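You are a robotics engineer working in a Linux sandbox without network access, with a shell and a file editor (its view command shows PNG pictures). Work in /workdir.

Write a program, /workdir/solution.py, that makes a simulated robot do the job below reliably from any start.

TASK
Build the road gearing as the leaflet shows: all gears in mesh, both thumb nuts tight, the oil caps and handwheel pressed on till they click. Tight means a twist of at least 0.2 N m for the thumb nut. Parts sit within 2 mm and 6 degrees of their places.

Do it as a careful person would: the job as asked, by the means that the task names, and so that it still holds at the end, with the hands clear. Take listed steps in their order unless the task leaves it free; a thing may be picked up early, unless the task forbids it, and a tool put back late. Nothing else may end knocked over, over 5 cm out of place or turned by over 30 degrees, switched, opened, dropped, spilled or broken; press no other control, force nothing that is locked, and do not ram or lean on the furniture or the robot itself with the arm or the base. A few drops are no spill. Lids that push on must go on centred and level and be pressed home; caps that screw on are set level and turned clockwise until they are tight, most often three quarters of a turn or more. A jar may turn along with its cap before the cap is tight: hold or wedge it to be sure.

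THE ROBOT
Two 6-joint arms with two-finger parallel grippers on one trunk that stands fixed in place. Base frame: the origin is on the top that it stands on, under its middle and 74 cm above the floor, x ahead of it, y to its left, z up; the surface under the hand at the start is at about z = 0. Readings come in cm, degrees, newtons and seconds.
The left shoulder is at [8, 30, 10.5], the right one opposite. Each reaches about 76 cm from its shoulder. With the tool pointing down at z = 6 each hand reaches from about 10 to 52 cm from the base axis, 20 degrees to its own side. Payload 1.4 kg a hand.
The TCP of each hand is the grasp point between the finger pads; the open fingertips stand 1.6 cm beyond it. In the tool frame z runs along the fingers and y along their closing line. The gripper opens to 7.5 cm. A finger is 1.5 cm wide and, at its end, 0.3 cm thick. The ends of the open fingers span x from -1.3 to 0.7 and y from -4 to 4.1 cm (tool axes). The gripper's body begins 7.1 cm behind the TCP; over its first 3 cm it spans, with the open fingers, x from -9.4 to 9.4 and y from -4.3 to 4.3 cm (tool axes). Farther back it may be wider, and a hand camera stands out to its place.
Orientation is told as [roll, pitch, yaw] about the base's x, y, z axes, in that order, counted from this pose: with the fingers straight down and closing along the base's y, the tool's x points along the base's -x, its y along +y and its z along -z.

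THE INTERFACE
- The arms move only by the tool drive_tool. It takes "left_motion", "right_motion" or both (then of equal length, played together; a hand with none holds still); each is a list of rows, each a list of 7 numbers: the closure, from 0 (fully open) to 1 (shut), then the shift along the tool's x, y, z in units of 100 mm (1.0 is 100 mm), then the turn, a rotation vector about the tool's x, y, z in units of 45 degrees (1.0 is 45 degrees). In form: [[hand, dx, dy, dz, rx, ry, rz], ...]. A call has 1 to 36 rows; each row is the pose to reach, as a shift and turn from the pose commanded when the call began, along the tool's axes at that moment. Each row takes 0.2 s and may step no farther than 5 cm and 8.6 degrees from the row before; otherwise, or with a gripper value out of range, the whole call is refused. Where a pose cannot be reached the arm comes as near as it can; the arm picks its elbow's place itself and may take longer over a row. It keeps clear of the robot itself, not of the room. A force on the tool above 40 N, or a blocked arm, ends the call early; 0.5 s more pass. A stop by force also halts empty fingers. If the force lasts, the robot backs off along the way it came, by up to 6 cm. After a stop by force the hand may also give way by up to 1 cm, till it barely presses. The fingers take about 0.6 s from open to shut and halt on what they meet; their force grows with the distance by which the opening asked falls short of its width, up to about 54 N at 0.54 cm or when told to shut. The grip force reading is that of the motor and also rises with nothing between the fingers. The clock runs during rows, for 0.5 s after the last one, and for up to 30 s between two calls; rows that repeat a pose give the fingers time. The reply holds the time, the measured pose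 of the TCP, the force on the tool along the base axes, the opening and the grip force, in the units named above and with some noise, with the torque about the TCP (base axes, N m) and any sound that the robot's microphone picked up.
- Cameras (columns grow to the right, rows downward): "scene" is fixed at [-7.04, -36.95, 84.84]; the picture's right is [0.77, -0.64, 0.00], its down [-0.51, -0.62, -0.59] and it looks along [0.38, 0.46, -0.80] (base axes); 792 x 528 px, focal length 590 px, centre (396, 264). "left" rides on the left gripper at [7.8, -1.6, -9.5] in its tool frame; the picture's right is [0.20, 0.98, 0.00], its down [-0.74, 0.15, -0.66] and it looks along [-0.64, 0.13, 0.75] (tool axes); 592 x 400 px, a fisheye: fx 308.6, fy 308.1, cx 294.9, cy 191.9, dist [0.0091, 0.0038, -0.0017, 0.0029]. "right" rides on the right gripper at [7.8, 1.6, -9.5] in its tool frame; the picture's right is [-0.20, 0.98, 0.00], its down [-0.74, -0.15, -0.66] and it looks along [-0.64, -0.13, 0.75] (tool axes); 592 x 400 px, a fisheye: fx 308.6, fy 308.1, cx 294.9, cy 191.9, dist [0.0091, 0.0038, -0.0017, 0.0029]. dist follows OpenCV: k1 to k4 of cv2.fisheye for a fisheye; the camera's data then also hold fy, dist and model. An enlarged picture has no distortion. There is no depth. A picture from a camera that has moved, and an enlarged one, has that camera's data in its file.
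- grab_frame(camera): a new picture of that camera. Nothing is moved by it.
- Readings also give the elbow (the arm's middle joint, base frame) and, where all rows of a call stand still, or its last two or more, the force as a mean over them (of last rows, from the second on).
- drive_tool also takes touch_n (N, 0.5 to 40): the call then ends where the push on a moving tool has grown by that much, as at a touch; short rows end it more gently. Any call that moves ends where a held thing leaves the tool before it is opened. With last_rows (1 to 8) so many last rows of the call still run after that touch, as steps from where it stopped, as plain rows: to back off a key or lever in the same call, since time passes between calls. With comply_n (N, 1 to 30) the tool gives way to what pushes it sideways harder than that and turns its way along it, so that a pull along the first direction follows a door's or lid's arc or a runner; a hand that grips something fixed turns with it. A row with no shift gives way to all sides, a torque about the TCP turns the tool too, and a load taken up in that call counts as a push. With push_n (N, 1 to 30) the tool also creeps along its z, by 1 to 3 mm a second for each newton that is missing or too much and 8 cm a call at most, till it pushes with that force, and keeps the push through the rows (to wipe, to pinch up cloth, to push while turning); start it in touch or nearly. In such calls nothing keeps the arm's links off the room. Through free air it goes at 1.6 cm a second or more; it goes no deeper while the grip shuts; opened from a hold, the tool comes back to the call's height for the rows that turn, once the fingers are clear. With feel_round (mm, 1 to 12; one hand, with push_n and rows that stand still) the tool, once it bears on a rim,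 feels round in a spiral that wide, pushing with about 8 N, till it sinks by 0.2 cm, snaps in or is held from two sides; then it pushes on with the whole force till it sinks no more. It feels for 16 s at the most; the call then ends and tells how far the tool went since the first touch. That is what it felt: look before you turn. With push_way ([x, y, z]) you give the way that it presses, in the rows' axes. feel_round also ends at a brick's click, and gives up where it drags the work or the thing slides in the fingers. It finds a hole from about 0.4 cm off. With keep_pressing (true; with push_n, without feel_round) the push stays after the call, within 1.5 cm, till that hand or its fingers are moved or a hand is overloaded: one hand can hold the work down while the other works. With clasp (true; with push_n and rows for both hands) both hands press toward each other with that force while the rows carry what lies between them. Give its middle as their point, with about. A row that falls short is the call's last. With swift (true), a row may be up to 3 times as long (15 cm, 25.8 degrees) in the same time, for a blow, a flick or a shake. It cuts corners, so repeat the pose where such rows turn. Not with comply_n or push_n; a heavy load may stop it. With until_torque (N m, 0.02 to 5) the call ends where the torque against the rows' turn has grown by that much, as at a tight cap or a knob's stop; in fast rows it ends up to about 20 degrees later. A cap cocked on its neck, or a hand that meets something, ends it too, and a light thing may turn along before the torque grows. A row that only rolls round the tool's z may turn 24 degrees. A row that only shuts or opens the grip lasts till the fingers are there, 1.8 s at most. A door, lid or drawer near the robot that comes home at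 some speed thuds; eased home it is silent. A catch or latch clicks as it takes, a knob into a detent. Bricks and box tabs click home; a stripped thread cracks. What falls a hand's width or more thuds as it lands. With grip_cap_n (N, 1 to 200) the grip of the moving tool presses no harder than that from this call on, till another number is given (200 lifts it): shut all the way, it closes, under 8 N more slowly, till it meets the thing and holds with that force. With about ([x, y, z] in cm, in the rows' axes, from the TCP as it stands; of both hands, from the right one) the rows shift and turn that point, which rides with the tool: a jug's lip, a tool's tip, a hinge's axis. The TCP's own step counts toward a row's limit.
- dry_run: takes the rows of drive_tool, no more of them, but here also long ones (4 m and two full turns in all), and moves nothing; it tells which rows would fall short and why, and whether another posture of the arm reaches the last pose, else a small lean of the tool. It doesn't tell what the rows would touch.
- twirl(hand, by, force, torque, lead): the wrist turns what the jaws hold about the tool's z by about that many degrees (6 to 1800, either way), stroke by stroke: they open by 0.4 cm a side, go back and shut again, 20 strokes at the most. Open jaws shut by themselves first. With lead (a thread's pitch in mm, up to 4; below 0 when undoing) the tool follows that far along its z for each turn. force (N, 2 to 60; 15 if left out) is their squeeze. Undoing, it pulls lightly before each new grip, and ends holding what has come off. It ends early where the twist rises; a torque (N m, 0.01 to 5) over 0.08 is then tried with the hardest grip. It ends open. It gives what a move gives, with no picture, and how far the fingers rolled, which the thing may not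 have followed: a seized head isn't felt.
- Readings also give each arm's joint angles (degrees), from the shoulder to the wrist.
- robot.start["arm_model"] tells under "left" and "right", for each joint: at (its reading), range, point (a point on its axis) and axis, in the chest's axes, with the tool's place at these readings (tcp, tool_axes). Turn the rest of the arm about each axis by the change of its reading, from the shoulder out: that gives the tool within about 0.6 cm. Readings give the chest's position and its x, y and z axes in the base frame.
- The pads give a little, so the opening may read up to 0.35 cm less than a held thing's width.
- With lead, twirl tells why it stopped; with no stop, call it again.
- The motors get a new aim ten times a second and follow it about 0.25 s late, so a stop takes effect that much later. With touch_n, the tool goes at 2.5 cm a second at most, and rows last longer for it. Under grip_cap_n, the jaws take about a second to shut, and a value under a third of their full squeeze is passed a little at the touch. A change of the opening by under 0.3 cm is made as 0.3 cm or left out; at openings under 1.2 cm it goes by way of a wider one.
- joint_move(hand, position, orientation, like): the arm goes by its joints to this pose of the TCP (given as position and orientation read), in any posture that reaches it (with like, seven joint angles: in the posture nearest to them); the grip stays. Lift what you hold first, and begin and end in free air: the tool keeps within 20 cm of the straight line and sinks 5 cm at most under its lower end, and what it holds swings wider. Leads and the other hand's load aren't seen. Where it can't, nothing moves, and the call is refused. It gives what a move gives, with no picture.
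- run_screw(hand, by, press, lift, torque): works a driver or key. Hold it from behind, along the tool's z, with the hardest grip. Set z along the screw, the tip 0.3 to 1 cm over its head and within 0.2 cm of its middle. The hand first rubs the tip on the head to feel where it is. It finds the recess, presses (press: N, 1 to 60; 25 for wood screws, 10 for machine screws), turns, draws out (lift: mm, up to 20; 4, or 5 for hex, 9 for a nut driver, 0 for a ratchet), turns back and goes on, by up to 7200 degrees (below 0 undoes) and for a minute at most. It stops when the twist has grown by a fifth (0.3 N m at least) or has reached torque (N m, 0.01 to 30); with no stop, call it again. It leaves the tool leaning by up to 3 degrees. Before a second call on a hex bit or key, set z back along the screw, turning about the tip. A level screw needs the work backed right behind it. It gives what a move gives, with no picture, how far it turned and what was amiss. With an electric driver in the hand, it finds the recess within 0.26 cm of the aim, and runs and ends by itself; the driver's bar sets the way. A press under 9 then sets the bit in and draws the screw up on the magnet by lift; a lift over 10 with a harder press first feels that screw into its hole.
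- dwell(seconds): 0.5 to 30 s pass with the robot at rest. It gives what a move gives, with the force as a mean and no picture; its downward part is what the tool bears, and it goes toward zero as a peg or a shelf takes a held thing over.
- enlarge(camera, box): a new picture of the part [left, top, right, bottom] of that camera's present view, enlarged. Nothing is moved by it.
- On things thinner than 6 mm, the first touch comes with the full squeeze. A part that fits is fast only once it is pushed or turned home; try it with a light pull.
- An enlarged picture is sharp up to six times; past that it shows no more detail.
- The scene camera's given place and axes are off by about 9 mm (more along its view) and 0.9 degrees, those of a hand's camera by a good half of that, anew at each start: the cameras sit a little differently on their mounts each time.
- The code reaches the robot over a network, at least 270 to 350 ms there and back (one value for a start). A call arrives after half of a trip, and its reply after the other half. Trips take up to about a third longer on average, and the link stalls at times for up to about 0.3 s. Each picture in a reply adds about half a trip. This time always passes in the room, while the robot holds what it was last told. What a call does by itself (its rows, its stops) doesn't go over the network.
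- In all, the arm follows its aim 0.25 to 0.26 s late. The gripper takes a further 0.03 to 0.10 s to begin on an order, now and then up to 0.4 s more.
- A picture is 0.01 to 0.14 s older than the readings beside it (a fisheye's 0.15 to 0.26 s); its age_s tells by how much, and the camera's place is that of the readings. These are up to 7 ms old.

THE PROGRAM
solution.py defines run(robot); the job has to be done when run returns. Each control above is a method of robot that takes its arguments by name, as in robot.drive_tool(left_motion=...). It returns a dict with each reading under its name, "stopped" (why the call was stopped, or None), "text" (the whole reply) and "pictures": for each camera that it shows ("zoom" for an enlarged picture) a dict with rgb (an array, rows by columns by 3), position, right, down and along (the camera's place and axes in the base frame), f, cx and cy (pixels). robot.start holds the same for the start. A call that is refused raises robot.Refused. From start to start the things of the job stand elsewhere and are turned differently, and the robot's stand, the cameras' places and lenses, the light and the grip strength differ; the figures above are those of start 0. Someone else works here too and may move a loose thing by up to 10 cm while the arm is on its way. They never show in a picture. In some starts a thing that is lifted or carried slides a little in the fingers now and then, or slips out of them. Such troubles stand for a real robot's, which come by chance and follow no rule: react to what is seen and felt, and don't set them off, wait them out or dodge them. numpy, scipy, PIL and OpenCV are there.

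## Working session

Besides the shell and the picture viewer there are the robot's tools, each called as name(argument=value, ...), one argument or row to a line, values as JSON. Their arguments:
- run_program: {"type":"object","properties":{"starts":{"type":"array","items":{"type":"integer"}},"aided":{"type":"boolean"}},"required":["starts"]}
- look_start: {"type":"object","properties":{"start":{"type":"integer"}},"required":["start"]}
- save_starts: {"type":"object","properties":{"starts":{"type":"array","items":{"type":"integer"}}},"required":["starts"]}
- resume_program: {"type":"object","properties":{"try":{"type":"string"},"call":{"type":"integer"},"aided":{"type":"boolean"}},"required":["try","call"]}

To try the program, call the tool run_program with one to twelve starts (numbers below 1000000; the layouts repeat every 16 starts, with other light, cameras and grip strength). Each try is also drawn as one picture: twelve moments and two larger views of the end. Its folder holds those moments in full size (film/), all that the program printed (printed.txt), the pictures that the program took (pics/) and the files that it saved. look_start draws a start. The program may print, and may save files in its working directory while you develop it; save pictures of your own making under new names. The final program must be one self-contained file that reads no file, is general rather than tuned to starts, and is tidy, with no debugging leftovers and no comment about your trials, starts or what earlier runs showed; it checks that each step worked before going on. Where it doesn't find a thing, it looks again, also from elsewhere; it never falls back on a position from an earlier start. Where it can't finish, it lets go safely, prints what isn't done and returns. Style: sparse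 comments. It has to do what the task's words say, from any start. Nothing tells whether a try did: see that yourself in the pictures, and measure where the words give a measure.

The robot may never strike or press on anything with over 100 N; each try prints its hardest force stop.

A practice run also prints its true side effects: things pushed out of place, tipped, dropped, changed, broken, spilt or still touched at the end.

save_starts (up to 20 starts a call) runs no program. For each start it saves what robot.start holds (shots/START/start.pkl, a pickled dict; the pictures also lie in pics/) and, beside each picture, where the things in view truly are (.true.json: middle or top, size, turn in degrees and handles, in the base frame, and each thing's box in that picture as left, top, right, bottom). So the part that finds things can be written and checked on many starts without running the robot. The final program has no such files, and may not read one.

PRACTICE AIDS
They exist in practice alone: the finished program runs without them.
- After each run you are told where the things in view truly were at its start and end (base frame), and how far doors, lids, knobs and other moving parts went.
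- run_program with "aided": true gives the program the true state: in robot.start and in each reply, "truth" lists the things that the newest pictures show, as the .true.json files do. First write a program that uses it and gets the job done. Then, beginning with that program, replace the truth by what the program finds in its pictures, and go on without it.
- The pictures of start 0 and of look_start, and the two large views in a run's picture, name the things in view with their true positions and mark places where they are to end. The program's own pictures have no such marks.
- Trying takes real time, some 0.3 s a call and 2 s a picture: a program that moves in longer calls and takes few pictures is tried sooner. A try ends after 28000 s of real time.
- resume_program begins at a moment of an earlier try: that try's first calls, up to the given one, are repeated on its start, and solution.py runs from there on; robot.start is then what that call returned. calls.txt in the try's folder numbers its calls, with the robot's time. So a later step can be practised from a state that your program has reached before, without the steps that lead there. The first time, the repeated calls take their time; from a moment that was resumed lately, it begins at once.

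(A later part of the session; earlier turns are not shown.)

```bash
cd /workdir && cat src/45_parts.py src/50_arm.py
```

```text
# ---------------------------------------------------------------- shapes of the parts

MODULE = 0.25
TOOTH = np.array([[-0.31, 0.215], [0.0, 0.185], [0.13, 0.14], [0.25, 0.075]])


def turned_edges(outline, eye, step, plain=()):
    """Creases and outlines, as seen from eye, of a section (radius, height) turned about z."""
    a, b = outline, np.roll(outline, -1, 0)
    normal = unit((b - a)[:, ::-1] * [1, -1])
    far, side, X, D = max(norm(eye[:2]), 1e-6), heading(eye), [np.zeros((0, 3))], [np.zeros((0, 3))]
    for k, (r, z) in enumerate(outline):
        if r > 0 and r not in plain:
            t = around(int(np.clip(2 * np.pi * r / step, 10, 44)))
            both = normal[[k - 1, k]]
            facing = both[:, :1] * (far * np.cos(t - side) - r) + both[:, 1:] * (eye[2] - z) > 0
            sharp, convex = both[0] @ both[1] < 0.8, both[0, 0] * both[1, 1] > both[0, 1] * both[1, 0]
            t = t[facing.all(0) & sharp | (facing[0] != facing[1]) & convex]
            X.append(r * ring(t) + z * EZ)
            D.append(ring(t + np.pi / 2))
        length = norm(b[k] - a[k])
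        if normal[k, 0] > 0.2 and length > 0.2 and r not in plain:
            c = (r - normal[k, 1] / normal[k, 0] * (eye[2] - z)) / far
            n = int(length / step) + 1
            along = a[k] + (np.arange(n)[:, None] + 0.5) / n * (b[k] - a[k])
            for t in side + np.arccos(c) * np.array([-1, 1]) if abs(c) < 1 else ():
                X.append(along[:, :1] * ring(t) + along[:, 1:] * EZ)
                D.append(np.tile(unit((b[k, 0] - r) * ring(t) + (b[k, 1] - z) * EZ), (n, 1)))
    return np.concatenate(X), np.concatenate(D)


def tooth_edges(teeth, z):
    pitch, rise = teeth * MODULE / 2, np.array([-0.14, 0.02, 0.16])
    width = [np.interp(rise + d, *TOOTH.T) for d in (0, 0.01)]
    flank = np.stack([pitch + rise, width[0], z + 0 * rise], 1)
    along = unit(np.stack([0.01 + 0 * rise, width[1] - width[0], 0 * rise], 1))
    X = np.concatenate([flank, flank * [1, -1, 1], [[pitch + MODULE, 0, z]]])
    D = np.concatenate([along, along * [1, -1, 1], [EY]])
    turns = pose(spin(EZ, around(teeth)))
    return apply(turns, X).reshape(-1, 3), apply(turns, D).reshape(-1, 3)


def circle_edges(centre, r, n):
    return centre + r * ring(around(n)), ring(around(n) + np.pi / 2)


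class Turned:
    """A part that is round about its z axis, with its foot at z = 0. Wheels are (teeth, low, high)."""

    def __init__(self, name, colours, outline, grips, wheels=(), two_ended=False):
        self.name, self.colours, self.outline, self.grips = name, colours.split(), np.array(outline, float), grips
        self.wheels, self.two_ended = wheels, two_ended
        self.height = self.outline[:, 1].max()
        self.middle = self.height / 2 * EZ
        drums = [(max(a[0], b[0]), a[1], b[1]) for a, b in zip(outline, outline[1:]) if b[1] > a[1] + 0.2]
        drums += [((n + 2) * MODULE / 2, low, high) for n, low, high in wheels]
        self.drums = [(r, low if low > 0.2 else 0, high if high < self.height - 0.2 else self.height) for r, low, high in drums]
        self.solid = self.matt = Solid(drum(*d) for d in self.drums)
        self.radius = max(d[0] for d in self.drums)
        self.extent = np.hypot(self.radius, self.height / 2)
        self.skin = np.concatenate([np.zeros((1, 3))] + [r * ring(around(int(8 + 4 * r))) + z * EZ for r, low, high in self.drums
                                                         for z in np.linspace(low, high, int((high - low) / 1.2) + 2)])
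        section = np.zeros((450, 220), np.uint8)
        whole = self.outline * 50 + [10, 10]
        cv2.fillPoly(section, [np.where(whole[:, :1] > 10, whole, whole * [0, 1]).round().astype(np.int32)], 1)
        self.section = cv2.erode(section, np.ones((5, 5), np.uint8)) > 0

    def width(self, z):
        return 2 * max(r for r, low, high in self.drums if low <= z <= high)

    def contains(self, X):
        r, z = norm(X[..., :2]), X[..., 2]
        inside = self.section[np.clip(z * 50 + 10.5, 0, 449).astype(int), np.clip(r * 50 + 10.5, 0, 219).astype(int)]
        for k, (n, low, high) in enumerate(self.wheels):
            rise = r - n * MODULE / 2
            half = np.interp(rise, *TOOTH.T, right=0) - 0.03 if k == 0 else 9.0 * (rise < MODULE)
            inside |= (z > low + 0.03) & (z < high - 0.03) & (rise > -0.4) & (r * np.abs(wrap(heading(X), 2 * np.pi / n)) < half)
        return inside

    def edges(self, eye, step):
        parts = [turned_edges(self.outline, eye, step, [round(n * MODULE / 2 - 0.3, 2) for n, _, _ in self.wheels])]
        for n, low, high in self.wheels[:1]:
            near, back = (high - 0.03, low + 0.06) if eye[2] > low else (low + 0.03, high - 0.06)
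            X, D = tooth_edges(n, back)
            parts += [tooth_edges(n, near), (X[::2], D[::2])]
        return map(np.concatenate, zip(*parts))


class Bridge:
    """The bearing bridge, with the world's x and y as it is mounted."""
    name, colours, height, wheels, two_ended, extent, radius = 'bearing bridge', ['green'], 1.48, (), False, 14.0, 1.2
    middle, half = np.array([0, -0.115, 0.4]), np.array([1.2, 13.815, 0.4])
    boss = np.array([[1.2, 0.8], [1.05, 0.8], [1.05, 1.48], [0.7, 1.48], [0.62, 1.4], [0.62, 0.8]])
    holes = [(STUD_Y[0], 0.44), (BUSH_Y[0], 0.62), (STUD_Y[1], 0.44)]
    solid = matt = Solid([slab(middle, half, 0.8)] + [drum(1.05, 0.8, 1.48, 0, y) for y in BUSH_Y[1:]])
    skin = np.concatenate([grid([-1.2, 1.2], np.linspace(-13.8, 13.6, 44), [0, 0.8]), grid([-0.8, 0.8], BUSH_Y[1:], [1.48])])

    def contains(self, X):
        off = np.hypot(X[..., 0], np.abs(X[..., 1:2] - BUSH_Y).min(-1))
        return (self.solid.distance(X, 0.1) < -0.04) & (off > 0.66)

    def edges(self, eye, step):
        t, y = around(24) + np.pi / 24, np.linspace(-12.9, 12.7, int(np.clip(12 / step, 24, 70)))
        rim = np.concatenate([np.sign(ring(t)) * (self.half - 0.8) + 0.8 * ring(t) + self.middle[1] * EY, grid([-1.2, 1.2], y, [0])])
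        along = np.concatenate([ring(t + np.pi / 2), np.tile(EY, (2 * len(y), 1))])
        parts = [(rim + z * EZ, along) for z in (0, 0.8)]
        parts += [circle_edges([0, y, 0.8 * (eye[2] > 0.4)], r, 16) for y, r in self.holes]
        for y in BUSH_Y[1:]:
            X, D = turned_edges(self.boss, eye - y * EY, step, [1.2])
            parts.append((X + y * EY, D))
        return map(np.concatenate, zip(*parts))


class Block:
    """The wooden block in which the axles and pillars come."""
    wheels, middle, half = (), np.array([0, 0, 1.0]), np.array([12.5, 6.0, 1.0])
    holes = np.concatenate([grid([-10.5], [-4.2, 0, 4.2], [2]), [[8, 3.5, 2]]])
    axles, pillars = grid([1.5], [-4.2, 0, 4.2], [0.4]), grid([-4.5], [-3.5, 3.5], [2])
    solid = Solid([slab(middle, half), drum(0.5, 2, 2.8, 9.5, -3.5)])
    marks = Solid([drum(0.7, 1.9, 2, x, y) for x, y, _ in holes] + solid.slabs[1:])

    def contains(self, X):
        return self.solid.distance(X, 0.1) < -0.04

    def edges(self, eye, step):
        long, short = grid(np.linspace(-12, 12, 40), [-6, 6], [2]), grid([-12.5, 12.5], np.linspace(-5.6, 5.6, 20), [2])
        parts = [(long, np.tile(EX, (80, 1))), (short, np.tile(EY, (40, 1)))] + [circle_edges(c, 0.7, 18) for c in self.holes]
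        return map(np.concatenate, zip(*parts))


def bored(outside, bore):
    top = outside[-1][1]
    return [(bore + 0.08, 0), *outside, (bore + 0.08, top), (bore, top - 0.08), (bore, 0.08)]


def tube(radius, height, bore):
    return bored([(radius - 0.05, 0), (radius, 0.05), (radius, height - 0.05), (radius - 0.05, height)], bore)


AXLE = Turned('stub axle', 'grey', [(0, 0), (0.44, 0), (0.6, 0.16), (0.6, 6.34), (0.44, 6.5), (0, 6.5)], [5.2, 4.2, 3.25], two_ended=True)
PINION = Turned('pinion shaft', 'yellow grey bright', [(0, 0), (0.44, 0), (0.6, 0.16), (0.6, 1.55), (1.2, 1.55), (1.2, 2.45), (0.9, 2.45), (0.9, 5.5),
                                 (0.6, 5.5), (0.6, 7.98), (0.43, 8.15), (0, 8.15)], [6.7, 4.4], [(12, 1.55, 2.45)])
SHORT = Turned('short spacer', 'yellow bright', tube(1, 1, 0.62), [0.85], two_ended=True)
TALL = Turned('tall spacer', 'yellow bright', tube(1, 2, 0.62), [1.2], two_ended=True)
DOUBLE = Turned('double gear', 'grey', bored([(3.2, 0), (3.2, 0.9), (1.2, 0.9), (1.2, 2), (1, 2), (1, 3.1), (0.95, 3.15)], 0.62), [2.88],
                [(28, 0, 0.9), (12, 0.9, 2)])
FINAL = Turned('final drive gear', 'grey', bored([(3.2, 0), (3.2, 0.9), (1.1, 0.9), (1.1, 2.1), (1.05, 2.15)], 0.62), [1.8], [(28, 0, 0.9)])
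PILLAR = Turned('pillar', 'grey', tube(0.8, 5.2, 0.44), [4.0, 2.6], two_ended=True)
NUT = Turned('thumb nut', 'yellow bright', bored([(0.72, 0), (0.72, 0.55), (1.36, 0.55), (1.36, 1.44)], 0.44), [1.2])
CAP = Turned('oil cap', 'yellow bright', [(0, 0), (0.5, 0), (0.6, 0.1), (0.6, 0.6), (0.75, 0.6), (0.85, 0.69), (0.85, 1.71), (0.76, 1.8),
                                          (0.69, 1.8), (0.56, 1.96), (0.38, 2.09), (0.2, 2.16), (0, 2.19)], [1.25])
WHEEL = Turned('handwheel', 'red', [(0.62, 0), (1, 0), (1, 1), (2.4, 1), (2.4, 1.77), (2.33, 1.84), (1.96, 1.84), (1.89, 1.63),
                             (1, 1.63), (0.9, 1.84), (0, 1.84), (0, 1.5), (0.62, 1.5)], [1.5])
BRIDGE, BLOCK = Bridge(), Block()
PINION.matt = Solid([drum(1.5, 1.55, 2.45), drum(0.9, 2.45, 5.5), drum(0.45, 8.05, 8.15)])
KIT = {PINION: 1, AXLE: 3, SHORT: 1, TALL: 1, DOUBLE: 2, FINAL: 1, PILLAR: 2, BRIDGE: 1, NUT: 2, WHEEL: 1, CAP: 3}
RIVAL = {SHORT: TALL, TALL: SHORT, DOUBLE: FINAL, FINAL: DOUBLE}


# ---------------------------------------------------------------- finding a part's pose

RAY_STEPS = np.concatenate([[0.06, 0.12], np.arange(0.2, 3, 0.14), np.arange(3, 11, 0.3)])


def outline_of(kind, view, blocked=None):
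    """The function that gives a part's visible contour at a pose; blocked tells which world points hide it."""
    def contour(T):
        eye = apply(inv(T), view.T[:3, 3])
        X, D = kind.edges(eye, 9 / np.clip(view.scale(apply(T, kind.middle)), 30, 70))
        keep = view.inside(view.project(apply(T, X)), -0.25 * view.h) & (np.abs((unit(eye - X) * D).sum(1)) < 0.97)
        X, D = X[keep], D[keep]
        rays = X[:, None] + RAY_STEPS[:, None] * unit(eye - X)[:, None]
        keep = ~kind.contains(rays[:, :34]).any(1)
        if blocked and keep.any():
            keep[keep] = ~blocked(apply(T, rays[keep])).any(1)
        return Contour(X[keep], D[keep])
    return contour


def agreement(view, T, c):
    return float(edge_scores(view, T[None], c, 1.3)[0]) if len(c.X) > 5 else 0.0


def tooth_phase(view, T, kind, wheel, blocked):
    """The turn about the part's axis at which a tooth of that wheel points along its x, and how plainly it shows."""
    n, _, high = wheel
    eye, turns = apply(inv(T), view.T[:3, 3]), np.linspace(-1, 1, 25)[:-1] * np.pi / n
    X, D = tooth_edges(n, high if eye[2] > high else wheel[1])
    rays = X[:, None] + RAY_STEPS[:, None] * unit(eye - X)[:, None]
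    keep = ~kind.contains(rays[:, 2:34]).any(1) & ~blocked(apply(T, rays)).any(1)
    if keep.sum() < 10:
        return 0.0, 0.0
    sigma = 0.04 * view.scale(T[:3, 3])
    scores = edge_scores(view, T @ pose(spin(EZ, turns)), Contour(X[keep], D[keep]), sigma)
    return turns[scores.argmax()], scores.max() - np.median(scores)


def locate(view, kind, T, span, doubt, blocked, axes=np.eye(3), effort=700):
    """Fits a part near pose T. Span is how far to search and doubt the prior's spread, as twists about its middle."""
    frame, cov = pose(axes, apply(T, kind.middle)), np.diag(np.square(doubt))
    size, contour = view.scale(frame[:3, 3]), outline_of(kind, view, blocked)
    c = contour(T)
    if len(c.X) < 8:
        return Fit(T, cov, 0.0, 0)
    some = np.argsort(scatter(len(c.X))[:, 0])[:130]
    roll = np.pi / kind.wheels[0][0] if kind.wheels else 0.0
    found = search(view, T, frame, Contour(c.X[some], c.D[some]), span, effort * (3 if roll else 1), roll)
    if roll:
        T = pose(aligning(found[:3, 2], T[:3, 2]) @ found[:3, :3], T[:3, 3])
        cov = cov + np.pad(np.outer(axes.T @ T[:3, 2], axes.T @ T[:3, 2]), (3, 0))
    reaches = np.maximum(np.array([0.11, 0.07, 0.04]) * size, [3, 2, 1.5])

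    def fit_from(start, reaches):
        fit = refine(view, start, frame, cov, contour, reaches, T)
        fit.score = agreement(view, fit.T, contour(fit.T))
        return fit
    fits = [fit_from(found, reaches)]
    # Close by, chamfers show as twin edges, of which the fit may have taken the wrong ones.
    if size > 45 and fits[0].support < 0.75 and not roll:
        fits += [fit_from(T, reaches)] + [fit_from(shifted(fits[0].T, view.T[:3, :3] @ d), reaches[[1, 2, 2]]) for d in 0.1 * ring(around(6))]
    return max(fits, key=lambda fit: fit.score + fit.support)


# ---------------------------------------------------------------- an arm

ERROR_SPREAD = np.array([0.02, 0.012, 0.025, 0.045, 0.045, 0.045] + [0.55] * 3 + [0.007] * 3 + [1.8, 1.8, 1.0])
MODEL_NOISE = np.diag([0.1] * 3 + [0.25 * DEG] * 3) ** 2
LAG, CAUTION = 0.2 * DEG, 0.8
STIFFNESS = 100 * np.array([80, 80, 80, 10, 10, 10.0])


class Arm:
    """One arm. Its poses are true ones in the world; error holds the joints' offsets, the camera's and the stand's."""

    def __init__(self, robot, name):
        self.robot, self.name, self.reply = robot, name, robot.start
        model = robot.start['arm_model'][name]
        self.root = pose(p=np.add([*model['point'][0][:2], model['point'][1][2]], [0, 0, robot.start['chest position'][2]]))
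        span = np.array(model['range'], float)[[0, 1, 3, 4, 5, 6]] - np.array([0, 0, 0, 0, 90, 0])[:, None]
        span *= np.sign([model['axis'][0][2], 1, 1, 1, 1, 1])[:, None]
        self.low, self.high = span.min(1) * DEG, span.max(1) * DEG
        self.low[2] = max(self.low[2], BEND + 8 * DEG)
        self.first = View(robot.start['pictures'][name])
        self.lens = inv(self.reading()) @ self.first.read
        self.station = np.eye(4)
        self.error, self.spread = np.zeros(15), np.diag(ERROR_SPREAD ** 2)
        self.sightings, self.mount_seen = [], None
        self.fix = np.eye(4)
        self.command = self.reading()
        self.opening, self.squeeze = FULL_GAP, None
        self.load = self.hold = self.held_gap = None
        self.clicked, self.shunned, self.caution, self.beside = False, [], CAUTION, Solid([])

    def get(self, key):
        return np.array(self.reply[f'{self.name}_{key}'], float)

    def reading(self):
        roll, pitch, yaw = self.get('orientation') * DEG
        return pose(spin(EZ, yaw) @ spin(EY, pitch) @ spin(EX, roll) @ DOWN, self.get('position'))

    def read_joints(self, T):
        return pose_to_joints(inv(self.root) @ T)

    @property
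    def q(self):
        return self.read_joints(self.reading())

    @property
    def gap(self):
        return float(self.get('finger_gap'))

    def base(self, error=None):
        return self.station @ self.root @ pose(p=(self.error if error is None else error)[12:])

    def mount(self, error=None):
        return twist((self.error if error is None else error)[6:12]) @ self.lens

    def forward(self, q, error=None):
        return self.base(error) @ joints_to_pose(q + (self.error if error is None else error)[:6])

    def inverse(self, T):
        return pose_to_joints(inv(self.base()) @ T) - self.error[:6]

    def slack(self, q):
        return np.nan_to_num(np.minimum(q - self.low, self.high - q).min(-1), nan=-1.0)

    @property
    def T(self):
        return self.forward(self.q) @ self.fix

    def strain(self, q, point, force):
        """How far beyond q the soft joints must aim for a point of the tool to push with that force."""
        here = apply(self.forward(q), point)
        return np.stack([(apply(self.forward(q + 1e-5 * d), point) - here) @ force for d in np.eye(6)], -1) / (1e-5 * STIFFNESS)

    def camera_misfit(self, error, q, T):
        return untwist(inv(T) @ self.forward(q, error) @ self.mount(error))

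    def calibrate(self):
        q, T, root = (np.array(a) for a in zip(*self.sightings))

        def residuals(e):
            r = (root @ self.camera_misfit(e, q, T)[..., None])[..., 0]
            r = r / np.maximum(1, norm(r) / 4)[:, None] ** 0.5
            seen = [] if self.mount_seen is None else self.mount_seen[1] @ (e[6:12] - self.mount_seen[0])
            return np.concatenate([r.ravel(), e / ERROR_SPREAD, seen])
        for _ in range(3):
            r = residuals(self.error)
            J = np.stack([(residuals(self.error + 1e-5 * d) - r) / 1e-5 for d in np.eye(15)], 1)
            self.spread = np.linalg.inv(J.T @ J)
            self.error = self.error - self.spread @ J.T @ r

    def sight_fingers(self, views):
        """Learns the camera's place from the open fingers, which stand still while the ground changes."""
        view = copy.copy(views[0])
        view.img, view.T = np.mean([v.img for v in views], 0), self.lens
        view.hidden, view.tensors = np.zeros_like(view.hidden), {}
        z = np.concatenate([np.linspace(1.35, -1.0, 16), np.linspace(-1.35, -3.5, 20)])
        edge = [np.stack([0.6 + 0 * z, FULL_GAP / 2 + finger_thickness(z + dz), z + dz], 1) for dz in (0, 0.01)]
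        X = np.concatenate([edge[0], grid([0.55], FULL_GAP / 2 + np.array([0.02, 0.08, 0.14]), [TIP])])
        D = np.concatenate([unit(edge[1] - edge[0]), np.tile(-EY, (3, 1))])
        c = Contour(np.concatenate([X, X * [1, -1, 1]]), np.concatenate([D, D * [-1, 1, -1]]))
        T = search(view, np.eye(4), np.eye(4), c, [1.6, 1.6, 1.6, 0, 0, 0], 4000)
        fit = refine(view, T, np.eye(4), np.diag(2 * ERROR_SPREAD[6:12]) ** 2, lambda _: c, [3, 2, 1.5], np.eye(4), 0.5)
        if fit.support > 0.7:
            self.mount_seen = untwist(inv(fit.T)), np.linalg.cholesky(np.linalg.inv(fit.cov)).T
        return fit

    def camera_doubt(self, q):
        T = self.forward(q) @ self.mount()
        J = np.stack([self.camera_misfit(self.error + 1e-5 * d, q, T) / 1e-5 for d in np.eye(15)], 1)
        return J @ self.spread @ J.T + MODEL_NOISE

    def picture(self, box=None):
        if box is None:
            view = View(self.robot.grab_frame(camera=self.name)['pictures'][self.name], self)
        else:
            view = View(self.robot.enlarge(camera=self.name, box=[int(round(b)) for b in box])['pictures']['zoom'], self)
        view.q = self.read_joints(view.read @ inv(self.lens))
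        view.T = self.forward(view.q) @ self.fix @ self.mount()
        return view

    def zoom(self, centre, radius):
        """An enlarged picture of a ball in the world, or None where it is out of view."""
        view = self.first
        view.T = self.T @ self.mount()
        size = np.array([view.w, view.h])
        uv, half = view.project(centre), np.clip(radius * view.scale(centre), 40, view.h / 2 - 1)
        if not view.inside(uv, 3):
            return None
        uv = np.clip(uv, half, size - half)
        return self.picture([*(uv - half), *(uv + half)])

    def shade(self, view):
        """Marks as hidden what the hand and its load cover in one of its own views."""
        tool = view.T @ inv(self.mount())
        for X in [*hand_hulls(self.gap), *(self.load.kind.solid.at(self.hold).corners() if self.load else ())]:
            view.paint(view.hidden, apply(tool, X), 0.012 * view.f[0])
        return view

    def localise(self, view):
        """Corrects the view and the arm's pose by the bed plate, if enough of it shows."""
        doubt = self.camera_doubt(view.q)
        vague = np.sqrt(np.trace(doubt[3:, 3:])) > 1.5 * DEG
        believed, view.T = view.T, self.forward(view.q) @ self.mount()
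        rough = find_bed(view, [0, 0], 22, yaws(3, 13, -12)) if vague else None
        fit = sight_bed(view, 2 * doubt, [40, 25, 14, 7, 4, 2.5, 2] if vague else [12, 6, 3.5, 2.5, 2], np.eye(4) if rough is None else rough)
        log('  bed', fit.count, fit.support)
        if fit.count < (200 if vague else 50) or fit.support < (0.7 if vague else 0.35):
            view.T = believed
            return False
        if fit.count > 140 and all(np.abs(view.q - s[0]).max() > 6 * DEG for s in self.sightings):
            self.sightings.append((view.q, fit.T, np.linalg.cholesky(np.linalg.inv(MODEL_NOISE + 4 * fit.cov)).T))
            self.calibrate()
        self.seen_at(view, fit.T)
        return True

    def seen_at(self, view, T):
        view.T, self.fix = T, inv(self.forward(view.q)) @ T @ inv(self.mount())

    def rows(self, poses):
        steps = untwist(inv(self.command) @ np.array(poses))
        wide = np.flatnonzero(norm(steps[:, 3:]) > 165 * DEG)
        return [[float(x) for x in (1 - self.opening / FULL_GAP, *(s[:3] / 10), *(s[3:] / (45 * DEG)))]
                for s in (steps[:wide[0]] if len(wide) else steps)]

    def drive(self, poses, **options):
        """Plays poses (as the robot reads them), one a row. Returns why it stopped, or None."""
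        poses = list(poses)
        if self.squeeze is not None:
            options['grip_cap_n'] = self.squeeze
        while poses:
            rows = self.rows(poses[:36])
            self.reply = self.robot.drive_tool(**{f'{self.name}_motion': rows}, **options)
            self.command, poses = poses[len(rows) - 1], poses[len(rows):]
            self.clicked |= any(sound in str(self.reply.get('heard')) for sound in ('snap', 'click'))
            stopped = self.reply['stopped'] or ('out of reach' if 'out of reach' in self.reply['text'] else None)
            if stopped:
                log('  stopped:', stopped[:150], self.get('contact_force'))
                self.command = self.reading()
            if self.load and self.gap < self.held_gap - 0.5:
                raise Trouble(f'the {self.load.kind.name} slipped out of the fingers')
            if stopped:
                return stopped
        return None

    def play(self, path, pace=3.5, rest=1, **options):
        """Follows a dense path of joint readings, easing in and out; pace is in cm a row."""
        poses = self.root @ joints_to_pose(path)
        hops = untwist(inv(poses[:-1]) @ poses[1:])
        effort = np.maximum(norm(hops[:, :3]) / pace, norm(hops[:, 3:]) / min(7.5 * DEG, pace * 4 * DEG))
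        length = np.concatenate([[0], np.cumsum(effort + 1e-9)])
        n = int(np.ceil(length[-1])) + (2 if length[-1] > 1.5 else 0)
        speed = np.minimum(np.minimum(np.arange(1, n + 1), np.arange(n, 0, -1)) / 2, 1)
        marks = np.cumsum(speed) / speed.sum() * length[-1]
        q = np.stack([np.interp(marks, length, path[:, j]) for j in range(6)], 1)
        poses = list(self.root @ joints_to_pose(q))
        return self.drive(poses + poses[-1:] * rest, **options)

    def follow(self, path, pace, free=True, **options):
        """Plays a path a little ahead of the joints' friction, and learns from where a free move comes to rest."""
        lead = LAG * np.clip(np.diff(path, axis=0) / np.abs(np.diff(path, axis=0)).max(1, initial=1e-9)[:, None] * 12, -1, 1)
        stopped = self.play(np.vstack([self.read_joints(self.command), path[1:] + lead]), pace, **options)
        if free and not stopped:
            felt = self.root @ joints_to_pose(self.q + lead[-1])
            self.command = self.command @ twist(0.45 * untwist(inv(self.command) @ felt))
        return stopped

    def travel(self, stops, pace=3.5):
        """Goes by joints through the given joint readings."""
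        self.fix = np.eye(4)
        stopped = self.follow(joint_path([self.q, *stops]), pace)
        if stopped:
            raise Trouble(f'the {self.name} arm was stopped: {stopped}')

    def trace(self, poses, pace=1.5, **options):
        """Goes through true poses that lie close together."""
        path = self.inverse(np.array(poses) @ inv(self.fix))
        if self.slack(path).min() < 0:
            raise Trouble(f'the {self.name} arm is at its limit')
        return self.follow(path, pace, **options)

    def move(self, *stops, pace=1.5, **options):
        """Goes in straight lines through true poses."""
        return self.trace(line([self.T, *stops]), pace, **options)

    def settle(self, T, points, within=0.05, tries=3):
        """Brings points of the tool frame to where they are with the tool at T."""
        for _ in range(tries):
            stopped = self.move(T)
            if stopped:
                raise Trouble(f'the {self.name} arm was stopped: {stopped}')
            if np.max(norm((apply(self.T, points) - apply(T, points)) * [1, 1, 0.4])) < within:
                break

    def lean(self, q, point, forces):
        """Aims beyond the joint readings q, so that a point of the tool pushes down with these forces in turn."""
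        return self.drive([self.root @ joints_to_pose(q + self.strain(q, point, -f * EZ)) for f in forces])

    def grip(self, opening, squeeze=None):
        self.opening, self.squeeze = float(np.clip(opening, 0, FULL_GAP)), squeeze or self.squeeze
        return self.drive([self.command] * 2)


def joint_path(stops, step=1.5 * DEG):
    path = [np.array(stops[:1])]
    for a, b in zip(stops, stops[1:]):
        path.append(np.linspace(a, b, int(np.abs(b - a).max() / step) + 2)[1:])
    return np.concatenate(path)


def line(stops, step=0.4):
    poses = [stops[0]]
    for a, b in zip(stops, stops[1:]):
        d = untwist(inv(a) @ b)
        poses += list(a @ twist(np.linspace(0, d, int(max(norm(d[:3]), 12 * norm(d[3:])) / step) + 2)[1:]))
    return np.array(poses)
```

```bash
cd /workdir && cat src/55_plan.py src/57_chart.py
```

```text
# ---------------------------------------------------------------- planning

PAD = np.array([0.02, 0.0, 1.0])
SPINS = pose(spin(EZ, around(24)))
FINGER_GUARD = np.array([[-0.6, 0, 0, 0.8], [-3.4, 0.6, -2.8, 0.9], [0.1, 0.5, -2.6, 0.9], [-5.2, 0.9, -5.3, 1.5], [0, 1.4, -5.6, 1.2],
                         [-8.7, 1.9, -6.3, 0.6]])
BODY_GUARD = np.array([[-7.7, 3.1, -7.8, 1], [-0.9, 2.7, -7.8, 1.4], [-7.4, 0.7, -8.3, 2.5], [-4.4, 0.5, -8.4, 3.3], [-5, 0, -16.6, 3]])
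LENS_GUARD = np.array([[9.3, 1.4, -11.4, 0.5], [8.5, 2.3, -11.2, 0.9]])
FOOT_GUARD = np.array([0.85, 7.75, 4.8])


@dataclass(eq=False)
class Part:
    kind: object
    T: np.ndarray
    seat: object = None
    sure: bool = False
    moves: int = 0

    @property
    def centre(self):
        return apply(self.T, self.kind.middle)


@dataclass(eq=False)
class Seat:
    """A part's place: its foot begins to engage at the height entry and comes to rest at z."""
    kind: object
    y: float
    z: float
    entry: float
    part: Part = None
    done: bool = False
    presses: int = 0

    @property
    def T(self):
        return pose(p=[0, self.y, self.z])


@dataclass
class Grasps:
    """Tool poses in a part's frame, with the width held, a cost and the pitch in degrees for each."""
    G: np.ndarray
    width: np.ndarray
    cost: np.ndarray
    pitch: np.ndarray


@functools.cache
def grasps_of(kind):
    rows = []
    if kind is BRIDGE:
        for y, yaw, pitch, back in itertools.product((0.5, 3.0, -2.0), (90, -90), range(-30, 31, 6), (-0.5, -0.1, 0.3, 0.5)):
            R = tool_pose([0, 0, 0], yaw * DEG, pitch * DEG)[:3, :3]
            rows.append((pose(R, [0, y, 0.45] - R @ (PAD + back * EZ)), 2.4, abs(y - 0.5) / 2 + 2 * back + 1, pitch))
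    else:
        for (k, z), pitch, back in itertools.product(enumerate(kind.grips), np.arange(-90, 91, 6), (0, 0.22, 0.42)):
            R = tool_pose([0, 0, 0], 0, pitch * DEG)[:3, :3]
            rows.append((pose(R, z * EZ - R @ (PAD + back * EZ)), kind.width(z), 0.7 * k + 2 * back, pitch))
    fits = [(kind.solid.distance(apply(G, balls(w + 0.7)[:, :3])) - balls(w + 0.7)[:, 3]).min() > 0.12 for G, w, *_ in rows]
    return Grasps(*(np.array(column) for column in zip(*itertools.compress(rows, fits))))


@functools.cache
def sized_balls(gap):
    return hand_balls(gap)


def balls(gap):
    return sized_balls(round(float(gap), 1))


def to_segment(P, a, b):
    a, b = np.asarray(a, float)[..., None, :], np.asarray(b, float)[..., None, :]
    t = np.clip(((P - a) * (b - a)).sum(-1) / ((b - a) ** 2).sum(-1), 0, 1)
    return norm(P - a - t[..., None] * (b - a))


def to_box(P, half):
    return norm(np.maximum(np.abs(P) - half, 0))


def self_room(arm, q, gap):
    """How far the joint readings q keep the hand beyond the margin that the robot keeps to its own body."""
    half = np.concatenate([FINGER_GUARD + [0, gap / 2, 0, 0], BODY_GUARD])
    hand = np.concatenate([half, half * [1, -1, 1, 1], LENS_GUARD * [1, np.sign(arm.lens[1, 3]), 1, 1]])
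    root, r, rooms = arm.root[:3, 3], np.append(hand[:, 3], np.full(8, 4.7)), []
    for Q, allowance in ((q, 0.0), (q + arm.error[:6], 0.5)):
        limbs, P = limb_points(Q), apply(joints_to_pose(Q), hand[:, :3])
        own = np.min([to_box(P + root[2] * EZ, FOOT_GUARD) - 3.2, to_box(P @ spin(EZ, Q[:, 0]) - EX, [0.6, 3.8, 0.6]) - 2.3,
                      to_segment(P, (SHOULDER + 0.4) * ring(Q[:, 0]), limbs[:, 2]) - 4.4], 0)
        P = np.concatenate([P, limbs[:, 2:]], 1) + root
        other = P - root * [1, -1, 0]
        rest = np.min([to_box(other, FOOT_GUARD) - 3.2, corner_distance(norm(other[..., :2]) - 4.1, np.abs(other[..., 2] - root[2]) - 0.6) - 2.3,
                       corner_distance(norm(P[..., :2]) - 5.1, P[..., 2] - 5.6),
                       to_segment(P, [0.3, 0, 8.7], [-17, 0, 70]) - 3.4], 0)
        rooms += [d.min(1) + allowance for d in (own - hand[:, 3], rest - r, norm(P[:, -8:, :2]) - 8.6)]
    return np.min(rooms, 0) - arm.caution


def room(arm, q, solid, gap, laden=False):
    """Spare room of the arm (and its load) at joint readings q; more is asked far from the pads."""
    hand = balls(gap)
    if laden and arm.load:
        hand = np.concatenate([hand, np.pad(apply(arm.hold, arm.load.kind.skin), ((0, 0), (0, 1)))])
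    need = hand[:, 3] + 0.08 + 0.07 * norm(hand[:, :3] - PAD) * (hand[:, 3] > 0)
    spare = (solid.distance(apply(arm.forward(q), hand[:, :3]), 8.5) - need).min(1)
    limbs = apply(arm.base(), limb_points(q + arm.error[:6]))
    return np.minimum(spare, solid.distance(limbs, 9.0).min(1) - 5.5)


def stand_solid(arm):
    """The arm's column, its foot plate and the mast."""
    x, y, z = arm.root[:3, 3]
    mast = Solid([drum(5.4, 0, 4), drum(4.6, 4, 10), rod(np.array([1, 0, 5.0]), np.array([-16, 0, 70.0]), 2.8, 0), slab([-12, 0, 68], [4, 6, 4])])
    return (Solid([drum(4.6, -z, 2), slab([0, 0, 0.2 - z], [3.9, 10.2, 0.2])]) + mast.at(pose(p=[-x, -y, -z]))).at(arm.base())


def rod(a, b, radius, beyond):
    return pose(aligning(EZ, unit(b - a)), (a + b) / 2), np.array([radius, radius, norm(b - a) / 2 + beyond, radius])


def arm_solid(arm, q=None):
    q = arm.q if q is None else q
    true = q + arm.error[:6]
    limbs, bend = limb_points(true), true[1] + true[2]
    crook = limbs[2] + 6 * (np.sin(bend) * EZ - np.cos(bend) * ring(true[0]))
    shoulder, elbow, crook, wrist, hand = apply(arm.base(), [SHOULDER * ring(true[0]), limbs[2], crook, limbs[7], limbs[9]])
    return (Solid([rod(shoulder, elbow, 4.6, 3), rod(elbow, crook, 5.8, 3.8), rod(crook, wrist, 5, 3.5), rod(wrist, hand, 5, 3)])
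            + Solid([slab([-4.4, 0, -11.5], [5.6, 5.5, 7]), slab([-2.2, 0, -1.5], [3.2, 4.6, 3.2]),
                     slab([5, 0, -11], [5.5, 3.5, 3])]).at(arm.forward(q)))


def reach_costs(arm, poses, solid, gaps, lifts, give=0.0):
    """For each tool pose, a cost (inf if it can't be) of standing there and at the given lifts above it."""
    cost, solid = np.zeros(len(poses)), solid + arm.beside
    for level, lift in enumerate(lifts):
        alive = np.flatnonzero(cost < np.inf)
        q = arm.inverse(pose(p=np.multiply.outer(np.broadcast_to(lift, len(poses))[alive], EZ)) @ poses[alive])
        slack = arm.slack(q)
        for bad in arm.shunned:
            slack[np.abs(q - bad).max(1) < 9 * DEG] = 0
        stretch = np.clip(1 - q[:, 2] / (70 * DEG), 0, 1)
        cost[alive] += np.where(slack > 3.5 * DEG, np.clip(1 - slack / (14 * DEG), 0, 1) * 0.8 + 0.5 * stretch, np.inf)
        alive, q = alive[slack > 3.5 * DEG], q[slack > 3.5 * DEG]
        for gap in np.unique(gaps[alive]):
            pick = gaps[alive] == gap
            own, spare = self_room(arm, q[pick], gap) + 2 * give, room(arm, q[pick], solid, gap)
            cost[alive[pick]] += np.where((own > 0) & (spare > 0), np.clip(1 - own / 3, 0, 1) * 1.5
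                                          + np.clip(1 - spare / (0.8 if level else 0.4), 0, 1), np.inf)
    return cost


def find_route(arm, goal, solid, margin=1.3):
    """Joint readings to pass on a clear way to goal, or None. Near its ends the way may be as narrow as they are."""
    ends, gap = np.array([arm.q, goal]), max(arm.gap, arm.opening)
    at_ends, own_at_ends, corners = room(arm, ends, solid, gap, True), self_room(arm, ends, gap), [[0, 0, 1.6], [8, 0, -10], [-9, 0, -8]]

    def clear(Q, ease):
        P = apply(arm.forward(Q), corners)
        away = np.stack([norm(P - end).max(1) for end in apply(arm.forward(ends), corners)], 1)
        need = np.minimum((at_ends - 0.15 + 0.2 * ease * away).min(1), margin * ease ** 0.5)
        own = np.minimum((own_at_ends - 0.3 + 0.15 * ease * away).min(1), 2.0 * ease ** 0.5)
        return (self_room(arm, Q, gap) > own) & (room(arm, Q, solid, gap, True) > need)

    T, rng = arm.forward(ends), np.random.default_rng(0)
    lifted = [arm.inverse(S) for d in (3, 7) for S in (shifted(T, d * EZ), T @ pose(p=-d * EZ))]
    stops = [Q - angle * DEG * np.eye(6)[1] for Q in [ends] + lifted for angle in ((10, 22, 36) if Q is ends else (0, 16))]
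    share, spread = rng.uniform(-0.3, 1.3, (500, 1)).clip(0, 1), rng.uniform(0.3, 1.3, (500, 1))
    strewn = ends[0] + share * (goal - ends[0]) + spread * rng.normal([0, -14, -8, 0, 0, 0], [14, 14, 14, 25, 22, 25], (500, 6)) * DEG
    for count, ease in ((0, 1.0), (200, 1.0), (500, 0.25)):
        nodes = np.concatenate(stops + [strewn[:count]])
        nodes = nodes[arm.slack(nodes) > DEG]
        nodes = np.concatenate([ends, nodes[clear(nodes, ease)]])
        lengths, passed = (np.abs(nodes[:, None] - nodes) * [1.5, 2, 1.5, 1, 1, 1]).max(2) + 0.1, set()
        for _ in range(400):
            before, route = dijkstra(lengths, indices=1, return_predecessors=True)[1], [0]
            while before[route[-1]] >= 0:
                route.append(before[route[-1]])
            if len(route) == 1:
                break
            for a, b in zip(route, route[1:]):
                path = joint_path(nodes[[a, b]], 2 * DEG)[1:]
                if (a, b) not in passed and not (clear(path[::4], ease).all() and clear(path, ease).all()):
                    lengths[a, b] = lengths[b, a] = np.inf
                    break
                passed.add((a, b))
            else:
                return list(nodes[route[1:]])
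    return None


# ---------------------------------------------------------------- charts of the table

def ramp(x, level, width):
    return np.clip((x - level) / width + 0.5, 0, 1)


def swell(mask, cells):
    size = 2 * int(round(abs(cells))) + 1
    shape = cv2.getStructuringElement(cv2.MORPH_ELLIPSE, (size, size))
    return (cv2.dilate if cells > 0 else cv2.erode)(np.uint8(mask), shape) > 0


class Chart:
    """A picture laid out on the level plane through middle."""

    def __init__(self, view, middle, half, step):
        marks = np.arange(-int(half / step), int(half / step) + 1) * step
        self.view, self.middle, self.step, self.n = view, np.array(middle, float), step, len(marks)
        self.P = self.middle + np.stack([*np.meshgrid(marks, marks), np.zeros((self.n, self.n))], -1)
        uv, blur = view.project(self.P), 0.35 * step * view.scale(self.middle)
        self.seen = view.shows(uv) & (apply(inv(view.T), self.P)[..., 2] > 1)
        self.rgb = view.sample(uv, cv2.GaussianBlur(view.img, (0, 0), max(blur, 0.4)))
        self.shows = {}

    def sort_colours(self, plain):
        """Tells the materials by their colour against the table's, which most of the plain cells show."""
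        c = np.log(self.rgb + 10) @ np.float32([[1 / 3, 1, 0], [1 / 3, -1, 1], [1 / 3, 0, -1]])
        plain = plain & self.seen if (plain & self.seen).sum() > 50 else np.ones_like(plain)
        base = usual = np.median(c[plain], 0)
        for width in (0.25, 0.15):
            weight = np.float32(plain & (norm((c - base) * [0.5, 1.5, 1.5]) < width))[..., None]
            small = cv2.resize(np.dstack([c * weight, weight]), None, fx=0.25, fy=0.25, interpolation=cv2.INTER_AREA)
            sums = cv2.resize(cv2.GaussianBlur(small, (0, 0), 1.5 / self.step), (self.n, self.n))
            base = (sums[..., :3] + 0.01 * usual) / (sums[..., 3:] + 0.01)
        light, a, b = np.moveaxis(c - base, -1, 0)
        red, green = ramp(a - 0.6 * b, 0.28, 0.1), ramp(-a, 0.25, 0.06) * ramp(-b, -0.25, 0.1)
        self.shows = dict(red=red, green=green, yellow=ramp(b, 0.15, 0.08) * (1 - red), bright=ramp(light, 0.7, 0.15) * (1 - green),
                          gold=ramp(b + 0.25 * light, 0.3, 0.08) * ramp(light, -0.2, 0.2),
                          grey=ramp(-0.8 * a - 0.6 * b, 0.11, 0.05) * (1 - green),
                          wood=ramp(light, 0.15, 0.08) * ramp(-np.hypot(a, b), -0.13, 0.05),
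                          bare=ramp(-np.hypot(a, b), -0.1, 0.05) * ramp(-np.abs(light + 0.05), -0.25, 0.15))

    def stamp(self, solid, grow=0.0):
        """The cells that a solid hides."""
        mask, eye = np.zeros((self.n, self.n), np.uint8), self.view.T[:3, 3]
        for X in solid.corners():
            X = eye + (X - eye) * (self.middle[2] - eye[2]) / np.minimum(X[:, 2:] - eye[2], -2.0)
            cells = np.clip(4 * (X - self.P[0, 0])[:, :2] / self.step, -3e4, 3e4)
            cv2.fillConvexPoly(mask, cv2.convexHull(cells.round().astype(np.int32)), 1, shift=2)
        return swell(mask, grow / self.step)

    def scan(self, layers, turns):
        """Slides layers of (solid, evidence) over the chart in each of the turns. Gives the best area of evidence and its pose."""
        best = -np.inf, None
        for T in shifted(turns, self.middle * [1, 1, 0]):
            total = sum(cv2.filter2D(np.float32(evidence * self.seen), -1, np.float32(self.stamp(solid.at(T))), borderType=cv2.BORDER_CONSTANT)
                        for solid, evidence in layers) * self.step ** 2
            if total.max() > best[0]:
                best = total.max(), shifted(T, self.P.reshape(-1, 3)[total.argmax()] - self.middle)
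        return best


def yaws(step, last=180, first=0):
    return pose(spin(EZ, np.arange(first, last, step) * DEG))
```

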